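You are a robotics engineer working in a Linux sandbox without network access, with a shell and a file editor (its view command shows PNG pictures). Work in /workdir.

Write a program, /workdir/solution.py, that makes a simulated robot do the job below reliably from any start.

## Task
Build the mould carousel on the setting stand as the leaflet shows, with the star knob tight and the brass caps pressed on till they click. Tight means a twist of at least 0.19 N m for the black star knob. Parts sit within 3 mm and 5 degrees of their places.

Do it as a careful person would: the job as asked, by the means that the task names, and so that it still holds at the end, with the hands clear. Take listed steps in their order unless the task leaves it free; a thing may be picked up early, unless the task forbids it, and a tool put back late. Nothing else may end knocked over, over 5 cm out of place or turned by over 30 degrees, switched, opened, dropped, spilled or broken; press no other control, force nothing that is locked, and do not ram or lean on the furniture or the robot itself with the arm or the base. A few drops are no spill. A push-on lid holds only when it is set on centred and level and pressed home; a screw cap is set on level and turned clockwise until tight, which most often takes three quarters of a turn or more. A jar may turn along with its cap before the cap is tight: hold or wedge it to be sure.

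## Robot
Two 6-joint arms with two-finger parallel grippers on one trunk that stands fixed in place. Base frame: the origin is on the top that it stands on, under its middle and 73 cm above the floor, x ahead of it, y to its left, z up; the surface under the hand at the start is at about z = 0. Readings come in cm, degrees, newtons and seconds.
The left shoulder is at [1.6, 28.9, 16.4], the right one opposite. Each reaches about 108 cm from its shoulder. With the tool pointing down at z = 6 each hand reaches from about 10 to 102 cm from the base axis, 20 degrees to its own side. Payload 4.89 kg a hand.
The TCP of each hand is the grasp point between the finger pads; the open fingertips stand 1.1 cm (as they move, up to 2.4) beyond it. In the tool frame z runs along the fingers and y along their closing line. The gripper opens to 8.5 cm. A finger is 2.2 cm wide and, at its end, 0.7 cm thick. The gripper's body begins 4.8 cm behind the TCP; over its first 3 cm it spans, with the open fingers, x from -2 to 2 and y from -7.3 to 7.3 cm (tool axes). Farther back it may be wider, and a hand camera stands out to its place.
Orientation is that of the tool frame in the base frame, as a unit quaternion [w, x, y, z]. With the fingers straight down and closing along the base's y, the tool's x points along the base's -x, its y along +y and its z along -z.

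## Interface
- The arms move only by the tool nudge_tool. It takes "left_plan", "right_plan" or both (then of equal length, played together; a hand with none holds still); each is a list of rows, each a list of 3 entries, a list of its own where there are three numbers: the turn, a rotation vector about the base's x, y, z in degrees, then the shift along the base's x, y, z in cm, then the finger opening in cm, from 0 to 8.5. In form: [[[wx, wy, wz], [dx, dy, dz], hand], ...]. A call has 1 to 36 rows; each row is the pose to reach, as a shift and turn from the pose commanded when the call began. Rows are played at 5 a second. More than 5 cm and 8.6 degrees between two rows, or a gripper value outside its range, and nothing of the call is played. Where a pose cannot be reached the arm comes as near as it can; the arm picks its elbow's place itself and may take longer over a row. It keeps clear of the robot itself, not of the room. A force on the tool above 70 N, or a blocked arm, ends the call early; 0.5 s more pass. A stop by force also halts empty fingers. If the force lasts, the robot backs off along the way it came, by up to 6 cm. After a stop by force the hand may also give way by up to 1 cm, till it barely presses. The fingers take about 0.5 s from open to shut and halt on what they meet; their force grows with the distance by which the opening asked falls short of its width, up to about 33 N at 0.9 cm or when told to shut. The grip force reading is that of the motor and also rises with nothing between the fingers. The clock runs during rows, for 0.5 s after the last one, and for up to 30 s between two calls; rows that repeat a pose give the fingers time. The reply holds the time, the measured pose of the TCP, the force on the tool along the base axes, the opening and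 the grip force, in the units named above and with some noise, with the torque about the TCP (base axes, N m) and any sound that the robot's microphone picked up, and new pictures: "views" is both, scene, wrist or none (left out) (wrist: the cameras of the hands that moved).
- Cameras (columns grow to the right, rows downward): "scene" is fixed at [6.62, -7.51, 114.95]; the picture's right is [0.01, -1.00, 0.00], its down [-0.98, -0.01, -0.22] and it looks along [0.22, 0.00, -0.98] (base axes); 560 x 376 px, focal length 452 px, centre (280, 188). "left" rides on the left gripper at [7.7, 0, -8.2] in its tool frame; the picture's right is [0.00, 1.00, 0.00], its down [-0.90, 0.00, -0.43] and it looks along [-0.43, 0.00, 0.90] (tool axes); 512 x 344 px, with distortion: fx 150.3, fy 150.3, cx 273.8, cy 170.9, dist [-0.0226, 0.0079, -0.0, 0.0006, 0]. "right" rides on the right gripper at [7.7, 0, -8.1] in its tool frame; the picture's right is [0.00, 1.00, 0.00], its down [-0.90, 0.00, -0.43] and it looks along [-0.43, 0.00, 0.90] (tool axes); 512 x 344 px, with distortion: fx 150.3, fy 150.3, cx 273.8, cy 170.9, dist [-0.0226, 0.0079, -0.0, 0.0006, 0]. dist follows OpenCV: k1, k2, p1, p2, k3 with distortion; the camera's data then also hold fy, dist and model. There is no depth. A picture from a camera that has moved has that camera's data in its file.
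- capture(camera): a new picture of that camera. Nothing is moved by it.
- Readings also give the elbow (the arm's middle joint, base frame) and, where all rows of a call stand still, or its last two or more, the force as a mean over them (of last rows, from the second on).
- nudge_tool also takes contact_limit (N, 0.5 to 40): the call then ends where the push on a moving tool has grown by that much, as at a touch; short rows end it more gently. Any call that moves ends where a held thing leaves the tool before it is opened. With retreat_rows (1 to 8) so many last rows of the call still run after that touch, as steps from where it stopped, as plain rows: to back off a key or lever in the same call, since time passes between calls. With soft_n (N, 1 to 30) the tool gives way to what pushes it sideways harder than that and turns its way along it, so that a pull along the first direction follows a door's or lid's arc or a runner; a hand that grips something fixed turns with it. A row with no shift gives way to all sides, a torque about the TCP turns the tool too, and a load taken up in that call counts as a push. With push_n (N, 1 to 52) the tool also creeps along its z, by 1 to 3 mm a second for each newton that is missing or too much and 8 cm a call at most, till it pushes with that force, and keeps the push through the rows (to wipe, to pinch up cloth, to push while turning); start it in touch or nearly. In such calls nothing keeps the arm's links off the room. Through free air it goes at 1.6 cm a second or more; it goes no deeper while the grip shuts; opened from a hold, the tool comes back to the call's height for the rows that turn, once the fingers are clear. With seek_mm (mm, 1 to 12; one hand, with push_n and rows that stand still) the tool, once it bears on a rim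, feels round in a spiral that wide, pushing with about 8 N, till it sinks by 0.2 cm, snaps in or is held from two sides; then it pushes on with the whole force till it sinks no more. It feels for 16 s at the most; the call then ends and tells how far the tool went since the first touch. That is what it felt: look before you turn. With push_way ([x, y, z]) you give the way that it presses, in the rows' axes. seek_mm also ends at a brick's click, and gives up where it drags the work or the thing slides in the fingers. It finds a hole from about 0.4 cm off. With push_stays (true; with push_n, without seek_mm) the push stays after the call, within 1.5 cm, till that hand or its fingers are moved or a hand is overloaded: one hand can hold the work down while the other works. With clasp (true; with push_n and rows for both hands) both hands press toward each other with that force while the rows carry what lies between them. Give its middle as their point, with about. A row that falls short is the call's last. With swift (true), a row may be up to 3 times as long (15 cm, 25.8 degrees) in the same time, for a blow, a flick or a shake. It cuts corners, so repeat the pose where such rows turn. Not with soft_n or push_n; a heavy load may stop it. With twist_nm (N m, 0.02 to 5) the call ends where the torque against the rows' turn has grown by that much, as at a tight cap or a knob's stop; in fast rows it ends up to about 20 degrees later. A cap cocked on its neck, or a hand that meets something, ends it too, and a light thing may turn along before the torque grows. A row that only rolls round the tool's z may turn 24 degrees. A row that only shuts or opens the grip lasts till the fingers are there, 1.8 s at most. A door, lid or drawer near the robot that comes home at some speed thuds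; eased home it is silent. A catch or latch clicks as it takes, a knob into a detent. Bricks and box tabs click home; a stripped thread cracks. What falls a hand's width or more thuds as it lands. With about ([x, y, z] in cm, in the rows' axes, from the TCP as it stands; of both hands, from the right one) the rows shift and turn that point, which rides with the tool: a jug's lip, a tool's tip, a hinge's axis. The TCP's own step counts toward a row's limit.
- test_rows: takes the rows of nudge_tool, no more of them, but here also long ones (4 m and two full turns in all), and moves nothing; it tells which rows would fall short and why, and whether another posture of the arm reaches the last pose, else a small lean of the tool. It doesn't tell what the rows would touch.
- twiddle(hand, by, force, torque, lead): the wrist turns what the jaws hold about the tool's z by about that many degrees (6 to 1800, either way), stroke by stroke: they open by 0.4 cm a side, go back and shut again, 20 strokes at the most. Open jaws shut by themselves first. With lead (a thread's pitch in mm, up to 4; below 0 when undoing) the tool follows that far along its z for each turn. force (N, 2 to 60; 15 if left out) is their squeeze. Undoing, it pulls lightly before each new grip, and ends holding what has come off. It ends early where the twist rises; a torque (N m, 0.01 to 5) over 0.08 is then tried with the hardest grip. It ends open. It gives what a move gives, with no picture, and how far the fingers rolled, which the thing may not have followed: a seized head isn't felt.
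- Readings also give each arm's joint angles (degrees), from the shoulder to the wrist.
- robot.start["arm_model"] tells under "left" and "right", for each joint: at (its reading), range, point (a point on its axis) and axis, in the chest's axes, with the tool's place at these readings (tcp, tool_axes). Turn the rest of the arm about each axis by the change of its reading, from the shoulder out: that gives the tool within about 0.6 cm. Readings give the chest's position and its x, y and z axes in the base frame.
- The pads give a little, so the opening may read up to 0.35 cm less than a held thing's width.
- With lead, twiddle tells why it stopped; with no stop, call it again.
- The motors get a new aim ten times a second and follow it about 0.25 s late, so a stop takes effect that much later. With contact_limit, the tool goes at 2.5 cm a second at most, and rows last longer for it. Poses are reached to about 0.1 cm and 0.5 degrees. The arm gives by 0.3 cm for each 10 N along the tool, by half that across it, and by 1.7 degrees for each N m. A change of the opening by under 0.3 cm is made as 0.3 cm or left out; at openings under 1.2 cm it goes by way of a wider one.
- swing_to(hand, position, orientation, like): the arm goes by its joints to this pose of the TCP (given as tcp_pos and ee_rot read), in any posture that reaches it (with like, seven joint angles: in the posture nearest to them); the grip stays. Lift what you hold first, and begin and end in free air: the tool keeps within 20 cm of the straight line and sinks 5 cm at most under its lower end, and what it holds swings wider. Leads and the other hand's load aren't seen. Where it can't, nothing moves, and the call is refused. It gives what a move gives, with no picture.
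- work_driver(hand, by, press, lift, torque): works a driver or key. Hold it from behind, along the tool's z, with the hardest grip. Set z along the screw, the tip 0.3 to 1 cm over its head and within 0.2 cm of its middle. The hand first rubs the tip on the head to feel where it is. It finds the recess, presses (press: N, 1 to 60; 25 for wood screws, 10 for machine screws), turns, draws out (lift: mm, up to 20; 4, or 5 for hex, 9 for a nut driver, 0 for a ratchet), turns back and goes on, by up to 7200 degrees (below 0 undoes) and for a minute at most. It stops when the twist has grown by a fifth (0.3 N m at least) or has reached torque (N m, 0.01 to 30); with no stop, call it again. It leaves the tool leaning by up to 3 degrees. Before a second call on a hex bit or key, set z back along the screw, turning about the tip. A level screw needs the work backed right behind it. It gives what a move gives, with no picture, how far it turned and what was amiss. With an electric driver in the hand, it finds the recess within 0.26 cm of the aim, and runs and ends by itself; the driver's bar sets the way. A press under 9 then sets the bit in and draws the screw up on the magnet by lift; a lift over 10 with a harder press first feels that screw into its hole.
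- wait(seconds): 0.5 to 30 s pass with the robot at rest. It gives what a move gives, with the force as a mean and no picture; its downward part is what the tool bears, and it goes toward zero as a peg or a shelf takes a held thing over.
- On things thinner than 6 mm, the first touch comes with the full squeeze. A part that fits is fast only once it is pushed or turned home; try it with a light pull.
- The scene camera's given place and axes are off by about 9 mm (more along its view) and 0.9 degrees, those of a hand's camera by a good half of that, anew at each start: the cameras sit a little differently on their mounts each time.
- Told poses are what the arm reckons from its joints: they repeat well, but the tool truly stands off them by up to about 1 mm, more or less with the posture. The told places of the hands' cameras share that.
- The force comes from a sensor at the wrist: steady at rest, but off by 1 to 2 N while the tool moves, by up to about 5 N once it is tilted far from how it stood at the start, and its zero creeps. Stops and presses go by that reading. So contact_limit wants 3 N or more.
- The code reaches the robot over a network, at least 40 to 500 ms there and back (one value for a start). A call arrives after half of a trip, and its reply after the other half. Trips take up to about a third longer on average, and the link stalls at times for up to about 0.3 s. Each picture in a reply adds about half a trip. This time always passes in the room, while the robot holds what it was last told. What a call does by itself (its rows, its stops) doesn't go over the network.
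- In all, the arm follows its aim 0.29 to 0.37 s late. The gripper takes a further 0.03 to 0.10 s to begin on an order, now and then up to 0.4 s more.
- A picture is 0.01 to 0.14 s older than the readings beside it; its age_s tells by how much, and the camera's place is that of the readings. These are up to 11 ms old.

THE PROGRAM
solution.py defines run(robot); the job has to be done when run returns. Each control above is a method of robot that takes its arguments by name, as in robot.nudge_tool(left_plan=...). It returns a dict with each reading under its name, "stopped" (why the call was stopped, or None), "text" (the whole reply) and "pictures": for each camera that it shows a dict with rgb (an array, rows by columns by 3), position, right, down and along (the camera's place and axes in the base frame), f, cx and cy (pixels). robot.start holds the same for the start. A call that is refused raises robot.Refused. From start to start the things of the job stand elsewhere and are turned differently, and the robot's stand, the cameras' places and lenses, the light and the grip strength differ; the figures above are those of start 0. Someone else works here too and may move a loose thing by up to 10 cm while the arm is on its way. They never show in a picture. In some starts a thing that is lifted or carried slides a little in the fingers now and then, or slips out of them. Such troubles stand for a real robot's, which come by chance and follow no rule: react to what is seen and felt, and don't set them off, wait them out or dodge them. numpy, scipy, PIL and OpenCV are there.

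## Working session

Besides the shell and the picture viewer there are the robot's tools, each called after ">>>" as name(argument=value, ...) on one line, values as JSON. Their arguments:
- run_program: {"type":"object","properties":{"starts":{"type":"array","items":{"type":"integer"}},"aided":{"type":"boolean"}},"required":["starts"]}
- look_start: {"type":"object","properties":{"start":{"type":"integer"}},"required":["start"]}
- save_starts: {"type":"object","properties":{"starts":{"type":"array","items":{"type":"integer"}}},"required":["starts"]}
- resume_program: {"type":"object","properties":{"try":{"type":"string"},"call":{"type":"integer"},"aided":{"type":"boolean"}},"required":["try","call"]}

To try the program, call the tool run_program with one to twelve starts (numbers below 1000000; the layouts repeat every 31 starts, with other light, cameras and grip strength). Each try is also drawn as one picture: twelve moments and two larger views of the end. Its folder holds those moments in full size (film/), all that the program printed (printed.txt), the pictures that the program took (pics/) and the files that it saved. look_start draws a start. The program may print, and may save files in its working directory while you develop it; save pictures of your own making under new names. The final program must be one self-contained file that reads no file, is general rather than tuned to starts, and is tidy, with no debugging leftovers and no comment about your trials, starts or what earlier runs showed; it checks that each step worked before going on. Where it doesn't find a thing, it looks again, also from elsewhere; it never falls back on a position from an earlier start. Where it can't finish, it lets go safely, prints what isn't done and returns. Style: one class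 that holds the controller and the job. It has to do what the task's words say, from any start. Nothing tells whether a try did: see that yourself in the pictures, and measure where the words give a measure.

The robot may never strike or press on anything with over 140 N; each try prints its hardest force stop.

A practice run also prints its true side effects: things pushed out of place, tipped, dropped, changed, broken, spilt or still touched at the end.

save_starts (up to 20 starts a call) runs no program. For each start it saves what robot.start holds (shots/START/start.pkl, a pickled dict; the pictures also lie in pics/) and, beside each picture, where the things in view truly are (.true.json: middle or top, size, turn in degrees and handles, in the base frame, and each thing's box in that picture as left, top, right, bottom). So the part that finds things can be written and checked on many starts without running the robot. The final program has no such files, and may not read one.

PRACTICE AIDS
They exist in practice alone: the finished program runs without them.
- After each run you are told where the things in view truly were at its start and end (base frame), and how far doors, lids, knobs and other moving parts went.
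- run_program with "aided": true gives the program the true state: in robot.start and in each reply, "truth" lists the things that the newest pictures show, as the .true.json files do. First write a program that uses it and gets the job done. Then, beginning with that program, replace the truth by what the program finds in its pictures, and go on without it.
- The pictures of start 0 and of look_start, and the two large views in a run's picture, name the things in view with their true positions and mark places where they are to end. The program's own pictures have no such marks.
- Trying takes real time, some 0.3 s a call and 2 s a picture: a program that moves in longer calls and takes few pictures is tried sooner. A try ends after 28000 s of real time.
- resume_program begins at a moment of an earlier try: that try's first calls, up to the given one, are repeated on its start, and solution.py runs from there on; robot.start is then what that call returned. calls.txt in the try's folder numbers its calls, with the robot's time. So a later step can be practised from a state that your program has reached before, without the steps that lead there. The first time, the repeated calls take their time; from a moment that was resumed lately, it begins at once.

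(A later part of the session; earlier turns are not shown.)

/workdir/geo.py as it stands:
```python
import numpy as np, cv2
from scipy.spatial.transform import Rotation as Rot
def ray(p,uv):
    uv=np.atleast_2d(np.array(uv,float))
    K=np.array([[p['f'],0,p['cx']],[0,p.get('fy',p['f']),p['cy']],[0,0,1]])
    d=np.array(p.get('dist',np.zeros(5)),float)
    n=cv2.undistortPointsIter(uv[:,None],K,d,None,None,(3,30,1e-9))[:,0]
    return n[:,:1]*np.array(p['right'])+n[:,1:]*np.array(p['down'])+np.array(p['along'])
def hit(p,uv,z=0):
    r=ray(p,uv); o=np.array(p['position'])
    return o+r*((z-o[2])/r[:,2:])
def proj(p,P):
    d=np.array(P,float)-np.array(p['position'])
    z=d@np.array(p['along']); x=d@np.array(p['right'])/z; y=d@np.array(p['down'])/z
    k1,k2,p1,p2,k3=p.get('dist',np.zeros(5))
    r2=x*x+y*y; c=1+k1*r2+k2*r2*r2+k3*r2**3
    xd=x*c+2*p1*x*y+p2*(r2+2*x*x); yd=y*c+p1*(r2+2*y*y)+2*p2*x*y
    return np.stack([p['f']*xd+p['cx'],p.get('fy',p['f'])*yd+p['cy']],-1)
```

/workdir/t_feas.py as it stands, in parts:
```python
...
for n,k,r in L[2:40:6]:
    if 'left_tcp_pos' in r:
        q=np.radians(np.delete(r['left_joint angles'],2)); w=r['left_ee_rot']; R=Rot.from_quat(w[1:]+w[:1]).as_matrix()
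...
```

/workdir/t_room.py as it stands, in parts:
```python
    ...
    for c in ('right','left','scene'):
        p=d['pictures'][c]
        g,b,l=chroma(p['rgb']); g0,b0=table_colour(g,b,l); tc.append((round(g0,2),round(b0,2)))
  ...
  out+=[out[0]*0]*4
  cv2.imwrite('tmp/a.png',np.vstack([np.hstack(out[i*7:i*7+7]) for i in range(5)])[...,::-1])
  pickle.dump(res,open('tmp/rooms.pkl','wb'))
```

```bash
cd /workdir; python3 - <<E
import pickle
from geo import *
L=pickle.load(open('runs/004_start0/log.pkl','rb'))
k=0
for i,(n,a,r) in enumerate(L):
    if n=='capture': k+=1
    if r['stopped']: print(i,'pics before',k,L[i-2][2].get('left_tcp_pos'),a['left_plan'][-1],r['text'])
P=[r['pictures']['left'] for n,k,r in L if n=='capture']
ims=[]
for i,p in enumerate(P):
    im=p['rgb'][:,:,::-1].copy(); cv2.putText(im,str(i),(5,25),0,0.9,(0,255,255),2); ims.append(cv2.resize(im[:290],None,fx=.8,fy=.8,interpolation=cv2.INTER_AREA))
ims+=[ims[0]*0]*(24-len(ims))
cv2.imwrite('tmp/a.png',np.vstack([np.hstack(ims[i*4:i*4+4]) for i in range(6)]))
E
```

```text
37 pics before 16 [46.13, 13.22, 18.01] [[0.0, 0.0, 0.0], [0.0, 0.0, -12.0], 8.5] time: 56.3
left_tcp_pos: [63.53, 20.34, 17.16]
left_ee_rot: [0.016, -0.392, 0.92, -0.019]
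left_ft_force: [-4.2, 2.5, 5.8]
left_torque: [-0.13, -0.16, 0.0]
left_gripper_width: 8.48
left_grip_force: 0.1
left_joint angles: [7.7, 17.8, 0.0, 96.2, 116.7, 89.0, 53.9]
left_elbow: [18.8, 39.59, 56.89]
right_tcp_pos: [35.01, -24.98, 54.96]
right_ee_rot: [0.0, 0.0, 1.0, 0.0]
right_ft_force: [0.2, 0.3, -0.4]
right_torque: [-0.03, 0.03, -0.01]
right_gripper_width: 8.53
right_grip_force: 0.1
right_joint angles: [6.9, -15.9, 0.0, 71.9, 56.0, 90.0, 6.9]
right_elbow: [-5.68, -42.71, 57.3]
left joints allow a turn about the tool's z of: [230.0, -120.0]
chest position: [-0.0, -0.02, 16.4]
chest axes: [[1.0, -0.0001, 0.0001], [0.0001, 1.0, 0.0], [-0.0001, 0.0, 1.0]]
stops so far: 1, the hardest at 70 N
stopped in row 3 (left hand): the force on the tool passed its limit at 70 N (the readings are from after the stop); the commanded pose is now the measured one
```

View /workdir/tmp/a.png

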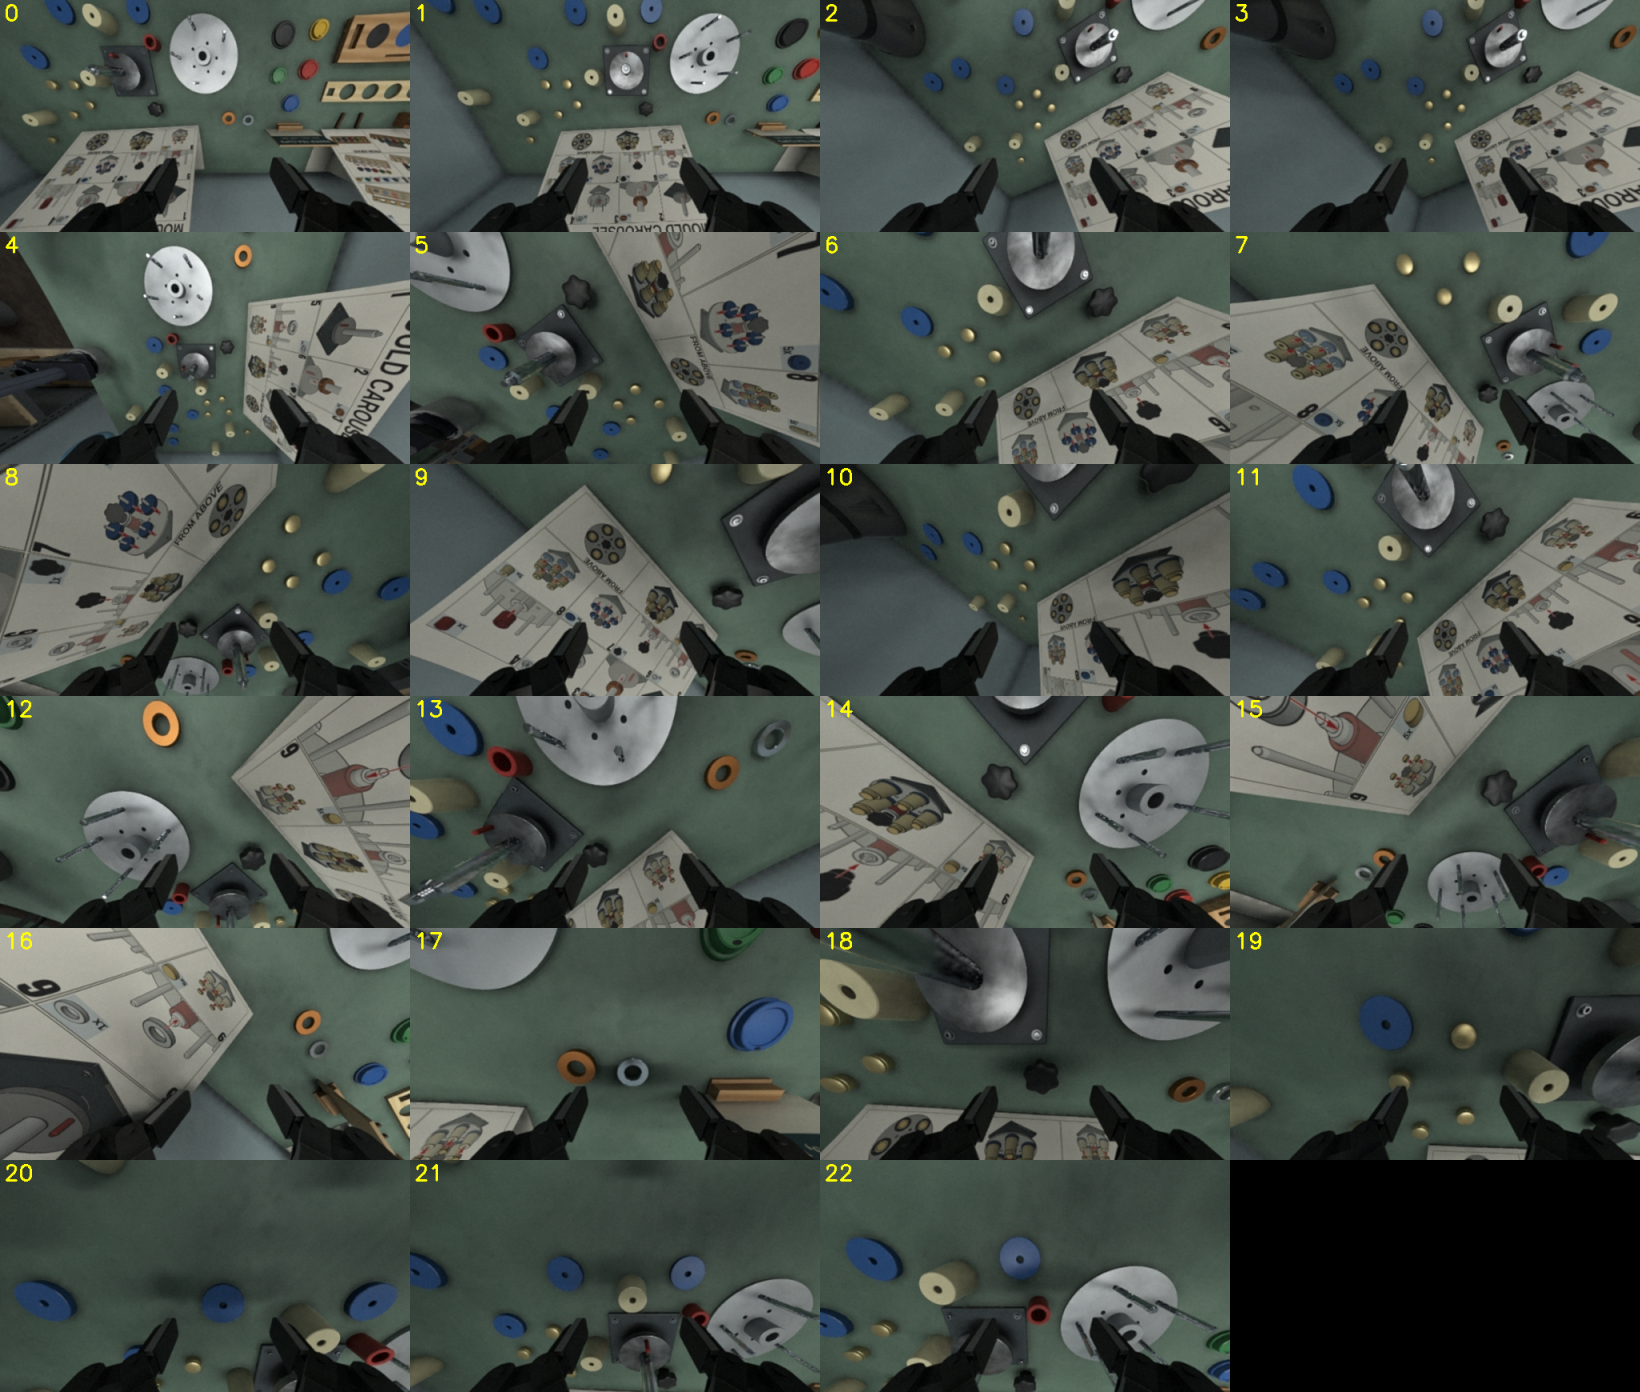

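```bash
cd /workdir; python3 - <<E
import pickle
L=pickle.load(open('runs/004_start0/log.pkl','rb'))
for i in (6,8,10):
    n,a,r=L[i]; print(i,a['left_plan'][-1],len(a['left_plan'])); print([l for l in r['text'].split('\n') if not l.startswith(('right','chest'))])
print(r.keys())
E
```

```text
6 [[0.0, 0.0, -29.999999999999993], [-3.0, -20.0, 0.0], 8.5] 6
['time: 8.2', 'left_tcp_pos: [42.05, -19.39, 31.98]', 'left_ee_rot: [0.001, 0.251, 0.968, 0.0]', 'left_ft_force: [0.4, -0.1, -0.4]', 'left_torque: [0.02, 0.05, 0.0]', 'left_gripper_width: 8.53', 'left_grip_force: 0.0', 'left_joint angles: [48.7, 29.3, 0.0, 56.8, 86.2, 90.0, 19.7]', 'left_elbow: [19.19, 25.88, 53.5]', 'left hand out of reach, approached as far as the arm can: row 5 (row 5: the arm would meet the other arm; short by 0.6 cm and 1.0 degrees)', "left joints allow a turn about the tool's z of: [190.0, -150.0]"]
8 [[0.0, 0.0, -60.00000000000001], [-14.0, 8.0, 0.0], 8.5] 9
['time: 9.5', 'left_tcp_pos: [42.0, -19.26, 32.01]', 'left_ee_rot: [0.002, 0.255, 0.967, -0.001]', 'left_ft_force: [0.5, -0.4, 0.1]', 'left_torque: [0.07, 0.07, 0.0]', 'left_gripper_width: 8.53', 'left_grip_force: 0.1', 'left_joint angles: [48.7, 29.0, 0.0, 57.3, 86.4, 89.9, 19.2]', 'left_elbow: [19.11, 26.11, 53.59]', 'left hand out of reach, approached as far as the arm can: row 1 (row 1: the arm would meet the other arm; short by 1.9 cm and 7.0 degrees)', "left joints allow a turn about the tool's z of: [190.0, -150.0]"]
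10 [[0.0, 0.0, -60.00000000000002], [2.0, 27.0, 0.0], 8.5] 9
['time: 12.4', 'left_tcp_pos: [43.91, 7.72, 31.95]', 'left_ee_rot: [-0.002, 0.704, 0.71, -0.001]', 'left_ft_force: [0.4, -0.6, 0.0]', 'left_torque: [0.09, 0.05, 0.0]', 'left_gripper_width: 8.53', 'left_grip_force: 0.1', 'left_joint angles: [26.9, 0.5, 0.0, 93.5, 93.7, 90.0, -62.6]', 'left_elbow: [5.99, 41.19, 58.91]', "left joints allow a turn about the tool's z of: [110.0, -230.0]"]
dict_keys(['stopped', 'text', 'time', 'left_tcp_pos', 'left_ee_rot', 'left_ft_force', 'left_torque', 'left_gripper_width', 'left_grip_force', 'left_joint angles', 'left_elbow', 'right_tcp_pos', 'right_ee_rot', 'right_ft_force', 'right_torque', 'right_gripper_width', 'right_grip_force', 'right_joint angles', 'right_elbow', "left joints allow a turn about the tool's z of", 'chest position', 'chest axes', 'pictures'])
```

```bash
cd /workdir
python3 - <<E
import pickle
from geo import *
P=[r['pictures']['left'] for n,k,r in pickle.load(open('runs/004_start0/log.pkl','rb')) if n=='capture']
def crop(i,c,w=50):
    p=P[i]; uv=proj(p,c); 
    im=cv2.getRectSubPix(p['rgb'],(2*w,2*w),tuple(map(float,uv)))
    im=(255*(im/255.)**.65).astype(np.uint8)
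    return cv2.resize(im,(400,400),interpolation=cv2.INTER_CUBIC)[...,::-1]
A=[crop(17,[49.7,31,.5],70),crop(18,[45,5,1],35),crop(18,[43.3,-16,.7],35),crop(22,[22,5,.5],35),
crop(22,[25,-3.3,2.3],45),crop(13,[29,7.4,1.5],35),crop(14,[32,20,2],90),crop(22,[32,20,2],80),
crop(13,[34.5,-.7,5],100),crop(7,[34.5,-.7,5],70),crop(15,[34.5,-.7,3],90),crop(9,[45,5,1],30)]
cv2.imwrite('tmp/a.png',np.vstack([np.hstack(A[i*4:i*4+4]) for i in range(3)]))
E
```

```text
(no output)
```

View /workdir/tmp/a.png

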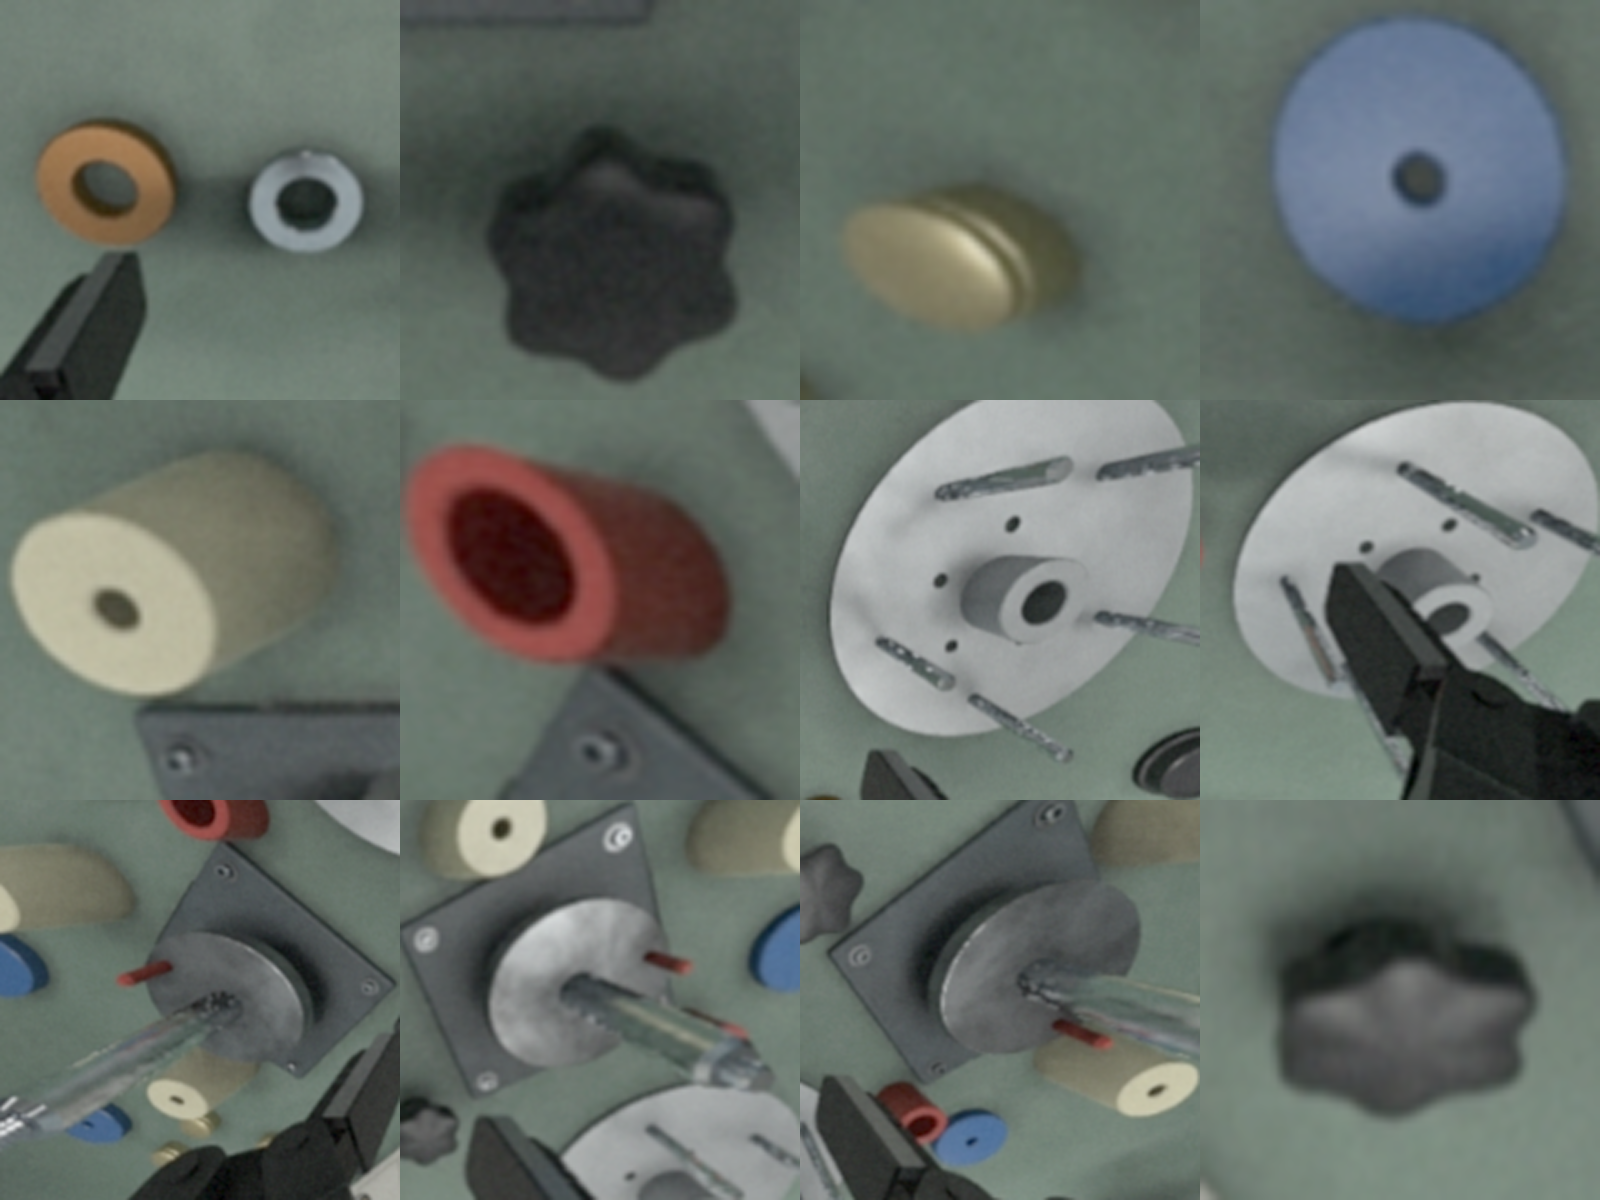

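```bash
cd /workdir; cat > ba.py <<'E'
import pickle,sys
from geo import *
from scipy.optimize import least_squares
def load(runs,cam='left'):
    P=[]
    for run in runs:
        for n,k,r in pickle.load(open(f'runs/{run}/log.pkl','rb')):
            if n=='capture' and cam in r['pictures']: P.append(r['pictures'][cam])
    for p in P: p['img']=np.sqrt(p['rgb'].astype(np.float32))
    return P
def adj(p,m):
    A=np.stack([p['right'],p['down'],p['along']],1); u,_,v=np.linalg.svd(A); A=u@v
    B=A@Rot.from_rotvec(np.radians(m[3:6])).as_matrix()
    q=dict(p,position=p['position']+A@m[:3],right=B[:,0],down=B[:,1],along=B[:,2])
    if len(m)>6: q.update(f=p['f']+m[6],fy=p['fy']+m[7],cx=p['cx']+m[8],cy=p['cy']+m[9],dist=p['dist']+np.array([m[10],m[11],0,0,0]))
    return q
def circ(c,r,a): return np.array(c)+r*np.stack([np.cos(a),np.sin(a),0*a],-1)
def search(p,uv,n,rng):
    t=np.arange(-rng-1,rng+1.01,.25); tang=np.stack([-n[:,1],n[:,0]],1); prof=0
    for o in (-.7,0,.7):
        S=(uv[:,None]+t[None,:,None]*n[:,None]+o*tang[:,None]).astype(np.float32)
        prof=prof+cv2.remap(p['img'],S[...,0],S[...,1],cv2.INTER_CUBIC)/3
    g=np.linalg.norm(prof[:,4:]-prof[:,:-4],axis=2); t=t[2:-2]
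    k=g.argmax(1); ok=(k>0)&(k<len(t)-1); k=np.clip(k,1,len(t)-2); i=np.arange(len(k))
    a,b,c=g[i,k-1],g[i,k],g[i,k+1]
    off=t[k]+.25*.5*(a-c)/np.minimum(a-2*b+c,-1e-6)
    ok&=(b>.6)&(uv[:,0]>6)&(uv[:,0]<505)&(uv[:,1]>6)&(uv[:,1]<300)&~((uv[:,1]>190)&(abs(abs(uv[:,0]-280)-75-(uv[:,1]-195)*.7)<25+(uv[:,1]-190)*.8))
    return uv+off[:,None]*n,ok
def run(P,par,free,curves,m,rngs,nm=6):
    for rng in rngs:
        obs=[]
        for ip,p in enumerate(P):
            q=adj(p,m)
            for name,f,far in curves:
                a=np.linspace(0,2*np.pi,40,endpoint=False); X=f(par,a); d=X-q['position']
                if ((d@q['along'])/np.linalg.norm(d,axis=1)).min()<.4: continue
                uv=proj(q,X); T=proj(q,f(par,a+1e-3))-uv; L=np.linalg.norm(T,axis=1,keepdims=True); T/=L
                n=np.stack([T[:,1],-T[:,0]],1); e,ok=search(p,uv,n,min(rng,max(1,L.mean()*700)))
                if far:
                    out=np.cross(f(par,a+1e-3)-X,[0,0,1]); ok&=(out*d).sum(1)>0
                ok&=(np.arange(40)%max(1,int(1.2/(L.mean()*157)))==0)
                if ok.sum()>3: obs.append((ip,name,f,a[ok],e[ok],n[ok]))
        def res(v,split=False):
            mm=np.r_[v[:nm],m[nm:]]; pr=dict(par,**dict(zip(free,v[nm:]))); Q=[adj(p,mm) for p in P]
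            R=[((proj(Q[ip],f(pr,a))-e)*n).sum(1) for ip,name,f,a,e,n in obs]
            return R if split else np.concatenate(R)
        s=least_squares(res,np.r_[m[:nm],[par[k] for k in free]],loss='cauchy',f_scale=max(.25,rng/6),max_nfev=15,x_scale='jac')
        m=np.r_[s.x[:nm],m[nm:]]; par=dict(par,**dict(zip(free,s.x[nm:])))
        print(rng,len(s.fun),np.median(abs(s.fun)).round(3),m.round(3))
    R=res(s.x,True)
    print({n:round(float(np.median(abs(np.concatenate([r for r,o in zip(R,obs) if o[1]==n]or[[0]])))),2) for n in dict.fromkeys(c[0] for c in curves)})
    print({k:round(float(par[k]),3) for k in free})
    return par,m
def C(x,y,z,r): return lambda p,a:circ([p[x],p[y],p[z]],p[r],a)
E
cat > t_ba.py <<'E'
from ba import *
P=load(['004_start0'])+load(['003_start0'])[12:]
par=dict(rz=.9,rr=2.6,rh=.48,cz=4.6,cr=1.8,ch=.48,pr=9.3,pz=.5,px=32.2,py=20.5,kz=1.,kr=2.2,kh=1.,kx=49.4,ky=27.7,sx=29,sy=7.4,sz=3,sr=1.6,sh=1.0)
cur=[];free=[]
for i,c in enumerate([(22.1,5.1),(32,-25.7),(22.3,-13.3),(37,-10.2),(24.7,-3.3)]):
    par[f'x{i}'],par[f'y{i}']=c; free+=[f'x{i}',f'y{i}']; k='r' if i<3 else 'c'
    cur+=[(k+'o',C(f'x{i}',f'y{i}',k+'z',k+'r'),i<3),(k+'h',C(f'x{i}',f'y{i}',k+'z',k+'h'),False)]
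cur+=[('plate',C('px','py','pz','pr'),True),('collar',C('kx','ky','kz','kr'),True),('kh',C('kx','ky','kz','kh'),False),('so',C('sx','sy','sz','sr'),False),('sh',C('sx','sy','sz','sh'),False)]
par,m=run([P[i] for i in (0,1,2,4,26,27,28)],par,['cr'],[c for c in cur if c[0] in('ro','co','plate','collar')],np.zeros(12),(5,3,2))
par,m=run(P,par,['cr','rh','ch','kh','sh','pz'],cur,m,(3,2))
free+=['cr','rh','ch','kh','sh','pz','pr','px','py','kx','ky','sx','sy','rr','cz','sr','kr','sz','kz']
par,m=run(P,par,free,cur,m,(1.5,1.5))
pickle.dump((par,m),open('tmp/ba0.pkl','wb'))
par,m=run(P,par,free,cur,m,(1.5,),12)
E
time python3 t_ba.py
```

```text
5 1014 0.393 [-0.428  0.439  0.535  0.259  0.139  0.489  0.     0.     0.     0.
  0.     0.   ]
3 1021 0.202 [-0.416  0.431  0.639  0.32   0.074  0.484  0.     0.     0.     0.
  0.     0.   ]
2 1066 0.211 [-0.419  0.427  0.627  0.3    0.083  0.494  0.     0.     0.     0.
  0.     0.   ]
{'ro': 0.34, 'co': 0.14, 'plate': 0.51, 'collar': 0.29}
{'cr': 1.865}
3 6032 0.28 [-0.455  0.464  0.637  0.377  0.094  0.459  0.     0.     0.     0.
  0.     0.   ]
2 5588 0.279 [-0.454  0.466  0.634  0.374  0.092  0.462  0.     0.     0.     0.
  0.     0.   ]
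{'ro': 0.36, 'rh': 0.3, 'co': 0.22, 'ch': 0.27, 'plate': 0.17, 'collar': 0.3, 'kh': 0.29, 'so': 0.46, 'sh': 0.3}
{'cr': 1.863, 'rh': 0.381, 'ch': 0.371, 'kh': 1.008, 'sh': 0.978, 'pz': 0.681}
1.5 5633 0.22 [-0.447  0.458  0.657  0.38   0.112  0.471  0.     0.     0.     0.
  0.     0.   ]
1.5 5571 0.219 [-0.449  0.459  0.656  0.38   0.117  0.474  0.     0.     0.     0.
  0.     0.   ]
{'ro': 0.24, 'rh': 0.27, 'co': 0.17, 'ch': 0.23, 'plate': 0.12, 'collar': 0.21, 'kh': 0.24, 'so': 0.27, 'sh': 0.25}
{'x0': 22.126, 'y0': 5.127, 'x1': 31.976, 'y1': -25.641, 'x2': 22.319, 'y2': -13.245, 'x3': 37.018, 'y3': -10.184, 'x4': 24.695, 'y4': -3.31, 'cr': 1.86, 'rh': 0.385, 'ch': 0.368, 'kh': 1.02, 'sh': 0.979, 'pz': 0.665, 'pr': 9.33, 'px': 32.191, 'py': 20.466, 'kx': 49.381, 'ky': 27.744, 'sx': 29.017, 'sy': 7.458, 'rr': 2.549, 'cz': 4.597, 'sr': 1.561, 'kr': 2.133, 'sz': 2.96, 'kz': 1.005}
1.5 5576 0.2 [-0.503  0.445  0.654  0.417  0.068  0.446  0.251  0.225 -0.583 -0.15
 -0.     0.   ]
{'ro': 0.23, 'rh': 0.28, 'co': 0.14, 'ch': 0.21, 'plate': 0.12, 'collar': 0.18, 'kh': 0.22, 'so': 0.26, 'sh': 0.23}
{'x0': 22.124, 'y0': 5.117, 'x1': 31.992, 'y1': -25.631, 'x2': 22.324, 'y2': -13.247, 'x3': 37.024, 'y3': -10.19, 'x4': 24.699, 'y4': -3.316, 'cr': 1.861, 'rh': 0.385, 'ch': 0.372, 'kh': 1.024, 'sh': 0.979, 'pz': 0.593, 'pr': 9.341, 'px': 32.195, 'py': 20.474, 'kx': 49.384, 'ky': 27.74, 'sx': 29.012, 'sy': 7.455, 'rr': 2.544, 'cz': 4.573, 'sr': 1.567, 'kr': 2.141, 'sz': 2.938, 'kz': 0.961}
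real	0m17.774s
user	0m21.007s
sys	0m0.246s
```

```bash
cd /workdir; cat > t_ba2.py <<'E'
from ba import *
P=load(['004_start0'])+load(['003_start0'])[12:]
par,m=pickle.load(open('tmp/ba0.pkl','rb'))
par.update(bx=34.5,by=-.7,bs=6.4,bz=.6,bt=0,dr=4.3,dz=4.,hr=1.8,hz=3.5,hh=1.,iR=3.2,ir=.33,it=0,wR=5.1,wz=.8,wr=.6)
def sq(p,a):
    k=np.floor(a/(np.pi/2)+1e-6); u=((a/(np.pi/2)-k)*2-.9)*.85; t=k*np.pi/2+p['bt']
    return np.stack([p['bx']+p['bs']*(np.cos(t)-u*np.sin(t)),p['by']+p['bs']*(np.sin(t)+u*np.cos(t)),p['bz']+0*a],-1)
def hole(k): return lambda p,a:circ([p['px']+p['iR']*np.cos(p['it']+k*2*np.pi/5),p['py']+p['iR']*np.sin(p['it']+k*2*np.pi/5),p['pz']],p['ir'],a)
q=adj(P[23],m); print(hit(q,np.array([(1312,333),(1218,362),(1188,446),(1254,469)])/3-.33,.6)-[32.2,20.47,0])
print('pin feet',hit(q,np.array([(1272,262),(1128,407),(1180,521),(1330,480),(1410,320)])/3-.33,.6)-[32.2,20.47,0])
print('square',hit(q,np.array([(689,347),(962,345),(937,577),(716,581)])/3-.33,.6))
for z in (3,3.5,4): print('disc',hit(q,np.array([(827,402),(729,490),(925,490)])/3-.33,z).round(2).tolist(),hit(q,np.array([(827,440)])/3-.33,z))
d=hit(q,np.array([(1218,362)])/3-.33,.6)[0]-[32.2,20.47,0]; par['it']=np.arctan2(d[1],d[0]); par['iR']=np.hypot(*d[:2])
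cur=[('sq',sq,True),('disc',C('bx','by','dz','dr'),False),('hub',C('px','py','hz','hr'),False),('hh',C('px','py','hz','hh'),False)]+[('ih',hole(k),False) for k in range(5)]
par,m=run(P,par,'bx by bs bz bt dr dz hr hz hh iR ir it'.split(),cur,m,(4,3,2,1.5),0)
pickle.dump((par,m),open('tmp/ba1.pkl','wb'))
E
python3 t_ba2.py
```

```text
[[-3.35805832  1.19479039  0.6       ]
 [-2.10043325 -2.74315484  0.6       ]
 [ 2.02811209 -2.80656314  0.6       ]
 [ 3.31413649  1.1536433   0.6       ]]
pin feet [[-6.26697365 -1.88537784  0.6       ]
 [ 0.00874257 -6.49008336  0.6       ]
 [ 6.33282426 -1.80512621  0.6       ]
 [ 3.97939522  5.51801007  0.6       ]
 [-3.85376965  5.41173562  0.6       ]]
square [[29.24145326 -7.27470399  0.6       ]
 [29.28226422  5.39357479  0.6       ]
 [42.00619247  5.47410924  0.6       ]
 [42.12320502 -7.41972826  0.6       ]]
disc [[31.38, -0.92, 3.0], [35.44, -5.57, 3.0], [35.55, 3.7, 3.0]] [[33.07094494 -0.92370022  3.        ]]
disc [[31.28, -0.92, 3.5], [35.24, -5.45, 3.5], [35.34, 3.58, 3.5]] [[32.92907203 -0.92996116  3.5       ]]
disc [[31.18, -0.93, 4.0], [35.04, -5.34, 4.0], [35.14, 3.45, 4.0]] [[32.78719912 -0.9362221   4.        ]]
4 2080 0.4 [-0.449  0.459  0.656  0.38   0.117  0.474  0.     0.     0.     0.
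  0.     0.   ]
3 2494 0.27 [-0.449  0.459  0.656  0.38   0.117  0.474  0.     0.     0.     0.
  0.     0.   ]
2 2574 0.265 [-0.449  0.459  0.656  0.38   0.117  0.474  0.     0.     0.     0.
  0.     0.   ]
1.5 2546 0.254 [-0.449  0.459  0.656  0.38   0.117  0.474  0.     0.     0.     0.
  0.     0.   ]
{'sq': 0.23, 'disc': 0.21, 'hub': 0.35, 'hh': 0.23, 'ih': 0.28}
{'bx': 35.666, 'by': -0.959, 'bs': 6.504, 'bz': 0.647, 'bt': -0.001, 'dr': 4.457, 'dz': 3.945, 'hr': 1.969, 'hz': 3.605, 'hh': 0.946, 'iR': 3.501, 'ir': 0.329, 'it': -2.2}
```

```bash
cd /workdir; cat > t_ov.py <<'E'
from ba import *
P=load(['004_start0'])+load(['003_start0'])[12:]
par,m=pickle.load(open('tmp/ba1.pkl','rb'))
a=np.linspace(0,2*np.pi,14)
def crop(i,c,w,circles):
    q=adj(P[i],m); uv=proj(q,c); k=400/(2*w); o=np.round(uv).astype(int)-w
    im=cv2.warpAffine(q['rgb'],np.array([[k,0,-k*o[0]],[0,k,-k*o[1]]],float),(400,400),flags=cv2.INTER_CUBIC)
    im=np.ascontiguousarray((255*np.clip(im/200.,0,1)**.75).astype(np.uint8)[...,::-1])
    for (x,y,z,r) in circles:
        for u in (proj(q,circ([x,y,z],r,a))-o)*k: cv2.circle(im,(int(round(u[0])),int(round(u[1]))),1,(0,255,255),-1)
    return im
if __name__=='__main__':
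    bx,by=par['bx'],par['by']; px,py=par['px'],par['py']
    S=[(bx,by,3.95,.9),(bx,by,11.8,.9),(bx,by,13,.4),(bx-3.5,by,3.95,.25),(bx-3.5,by,5.9,.25)]
    Q=[(px+6.6*np.cos(t),py+6.6*np.sin(t),z,.3) for t in par['it']+np.pi/5+np.arange(5)*2*np.pi/5 for z in (.6,7)]
    K=[(45.95,5.1,z,r) for z,r in((2.6,2.1),(0,1.1))]
    A=[crop(23,[bx,by,8],50,S),crop(24,[bx,by,8],50,S),crop(7,[bx,by,8],55,S),crop(5,[bx,by,8],45,S),
    crop(13,[bx,by,6],70,S),crop(14,[px+3,py-4,4],45,Q),crop(22,[px-3,py-3,4],45,Q),crop(12,[px-3,py,4],55,Q),
    crop(18,[46,5,1],35,K),crop(15,[46,5,1],35,K),crop(13,[46,5,1],25,K),crop(9,[46,5,1],30,K)]
    cv2.imwrite('tmp/a.png',np.vstack([np.hstack(A[i*4:i*4+4]) for i in range(3)]))
E
python3 t_ov.py
```

```text
(no output)
```

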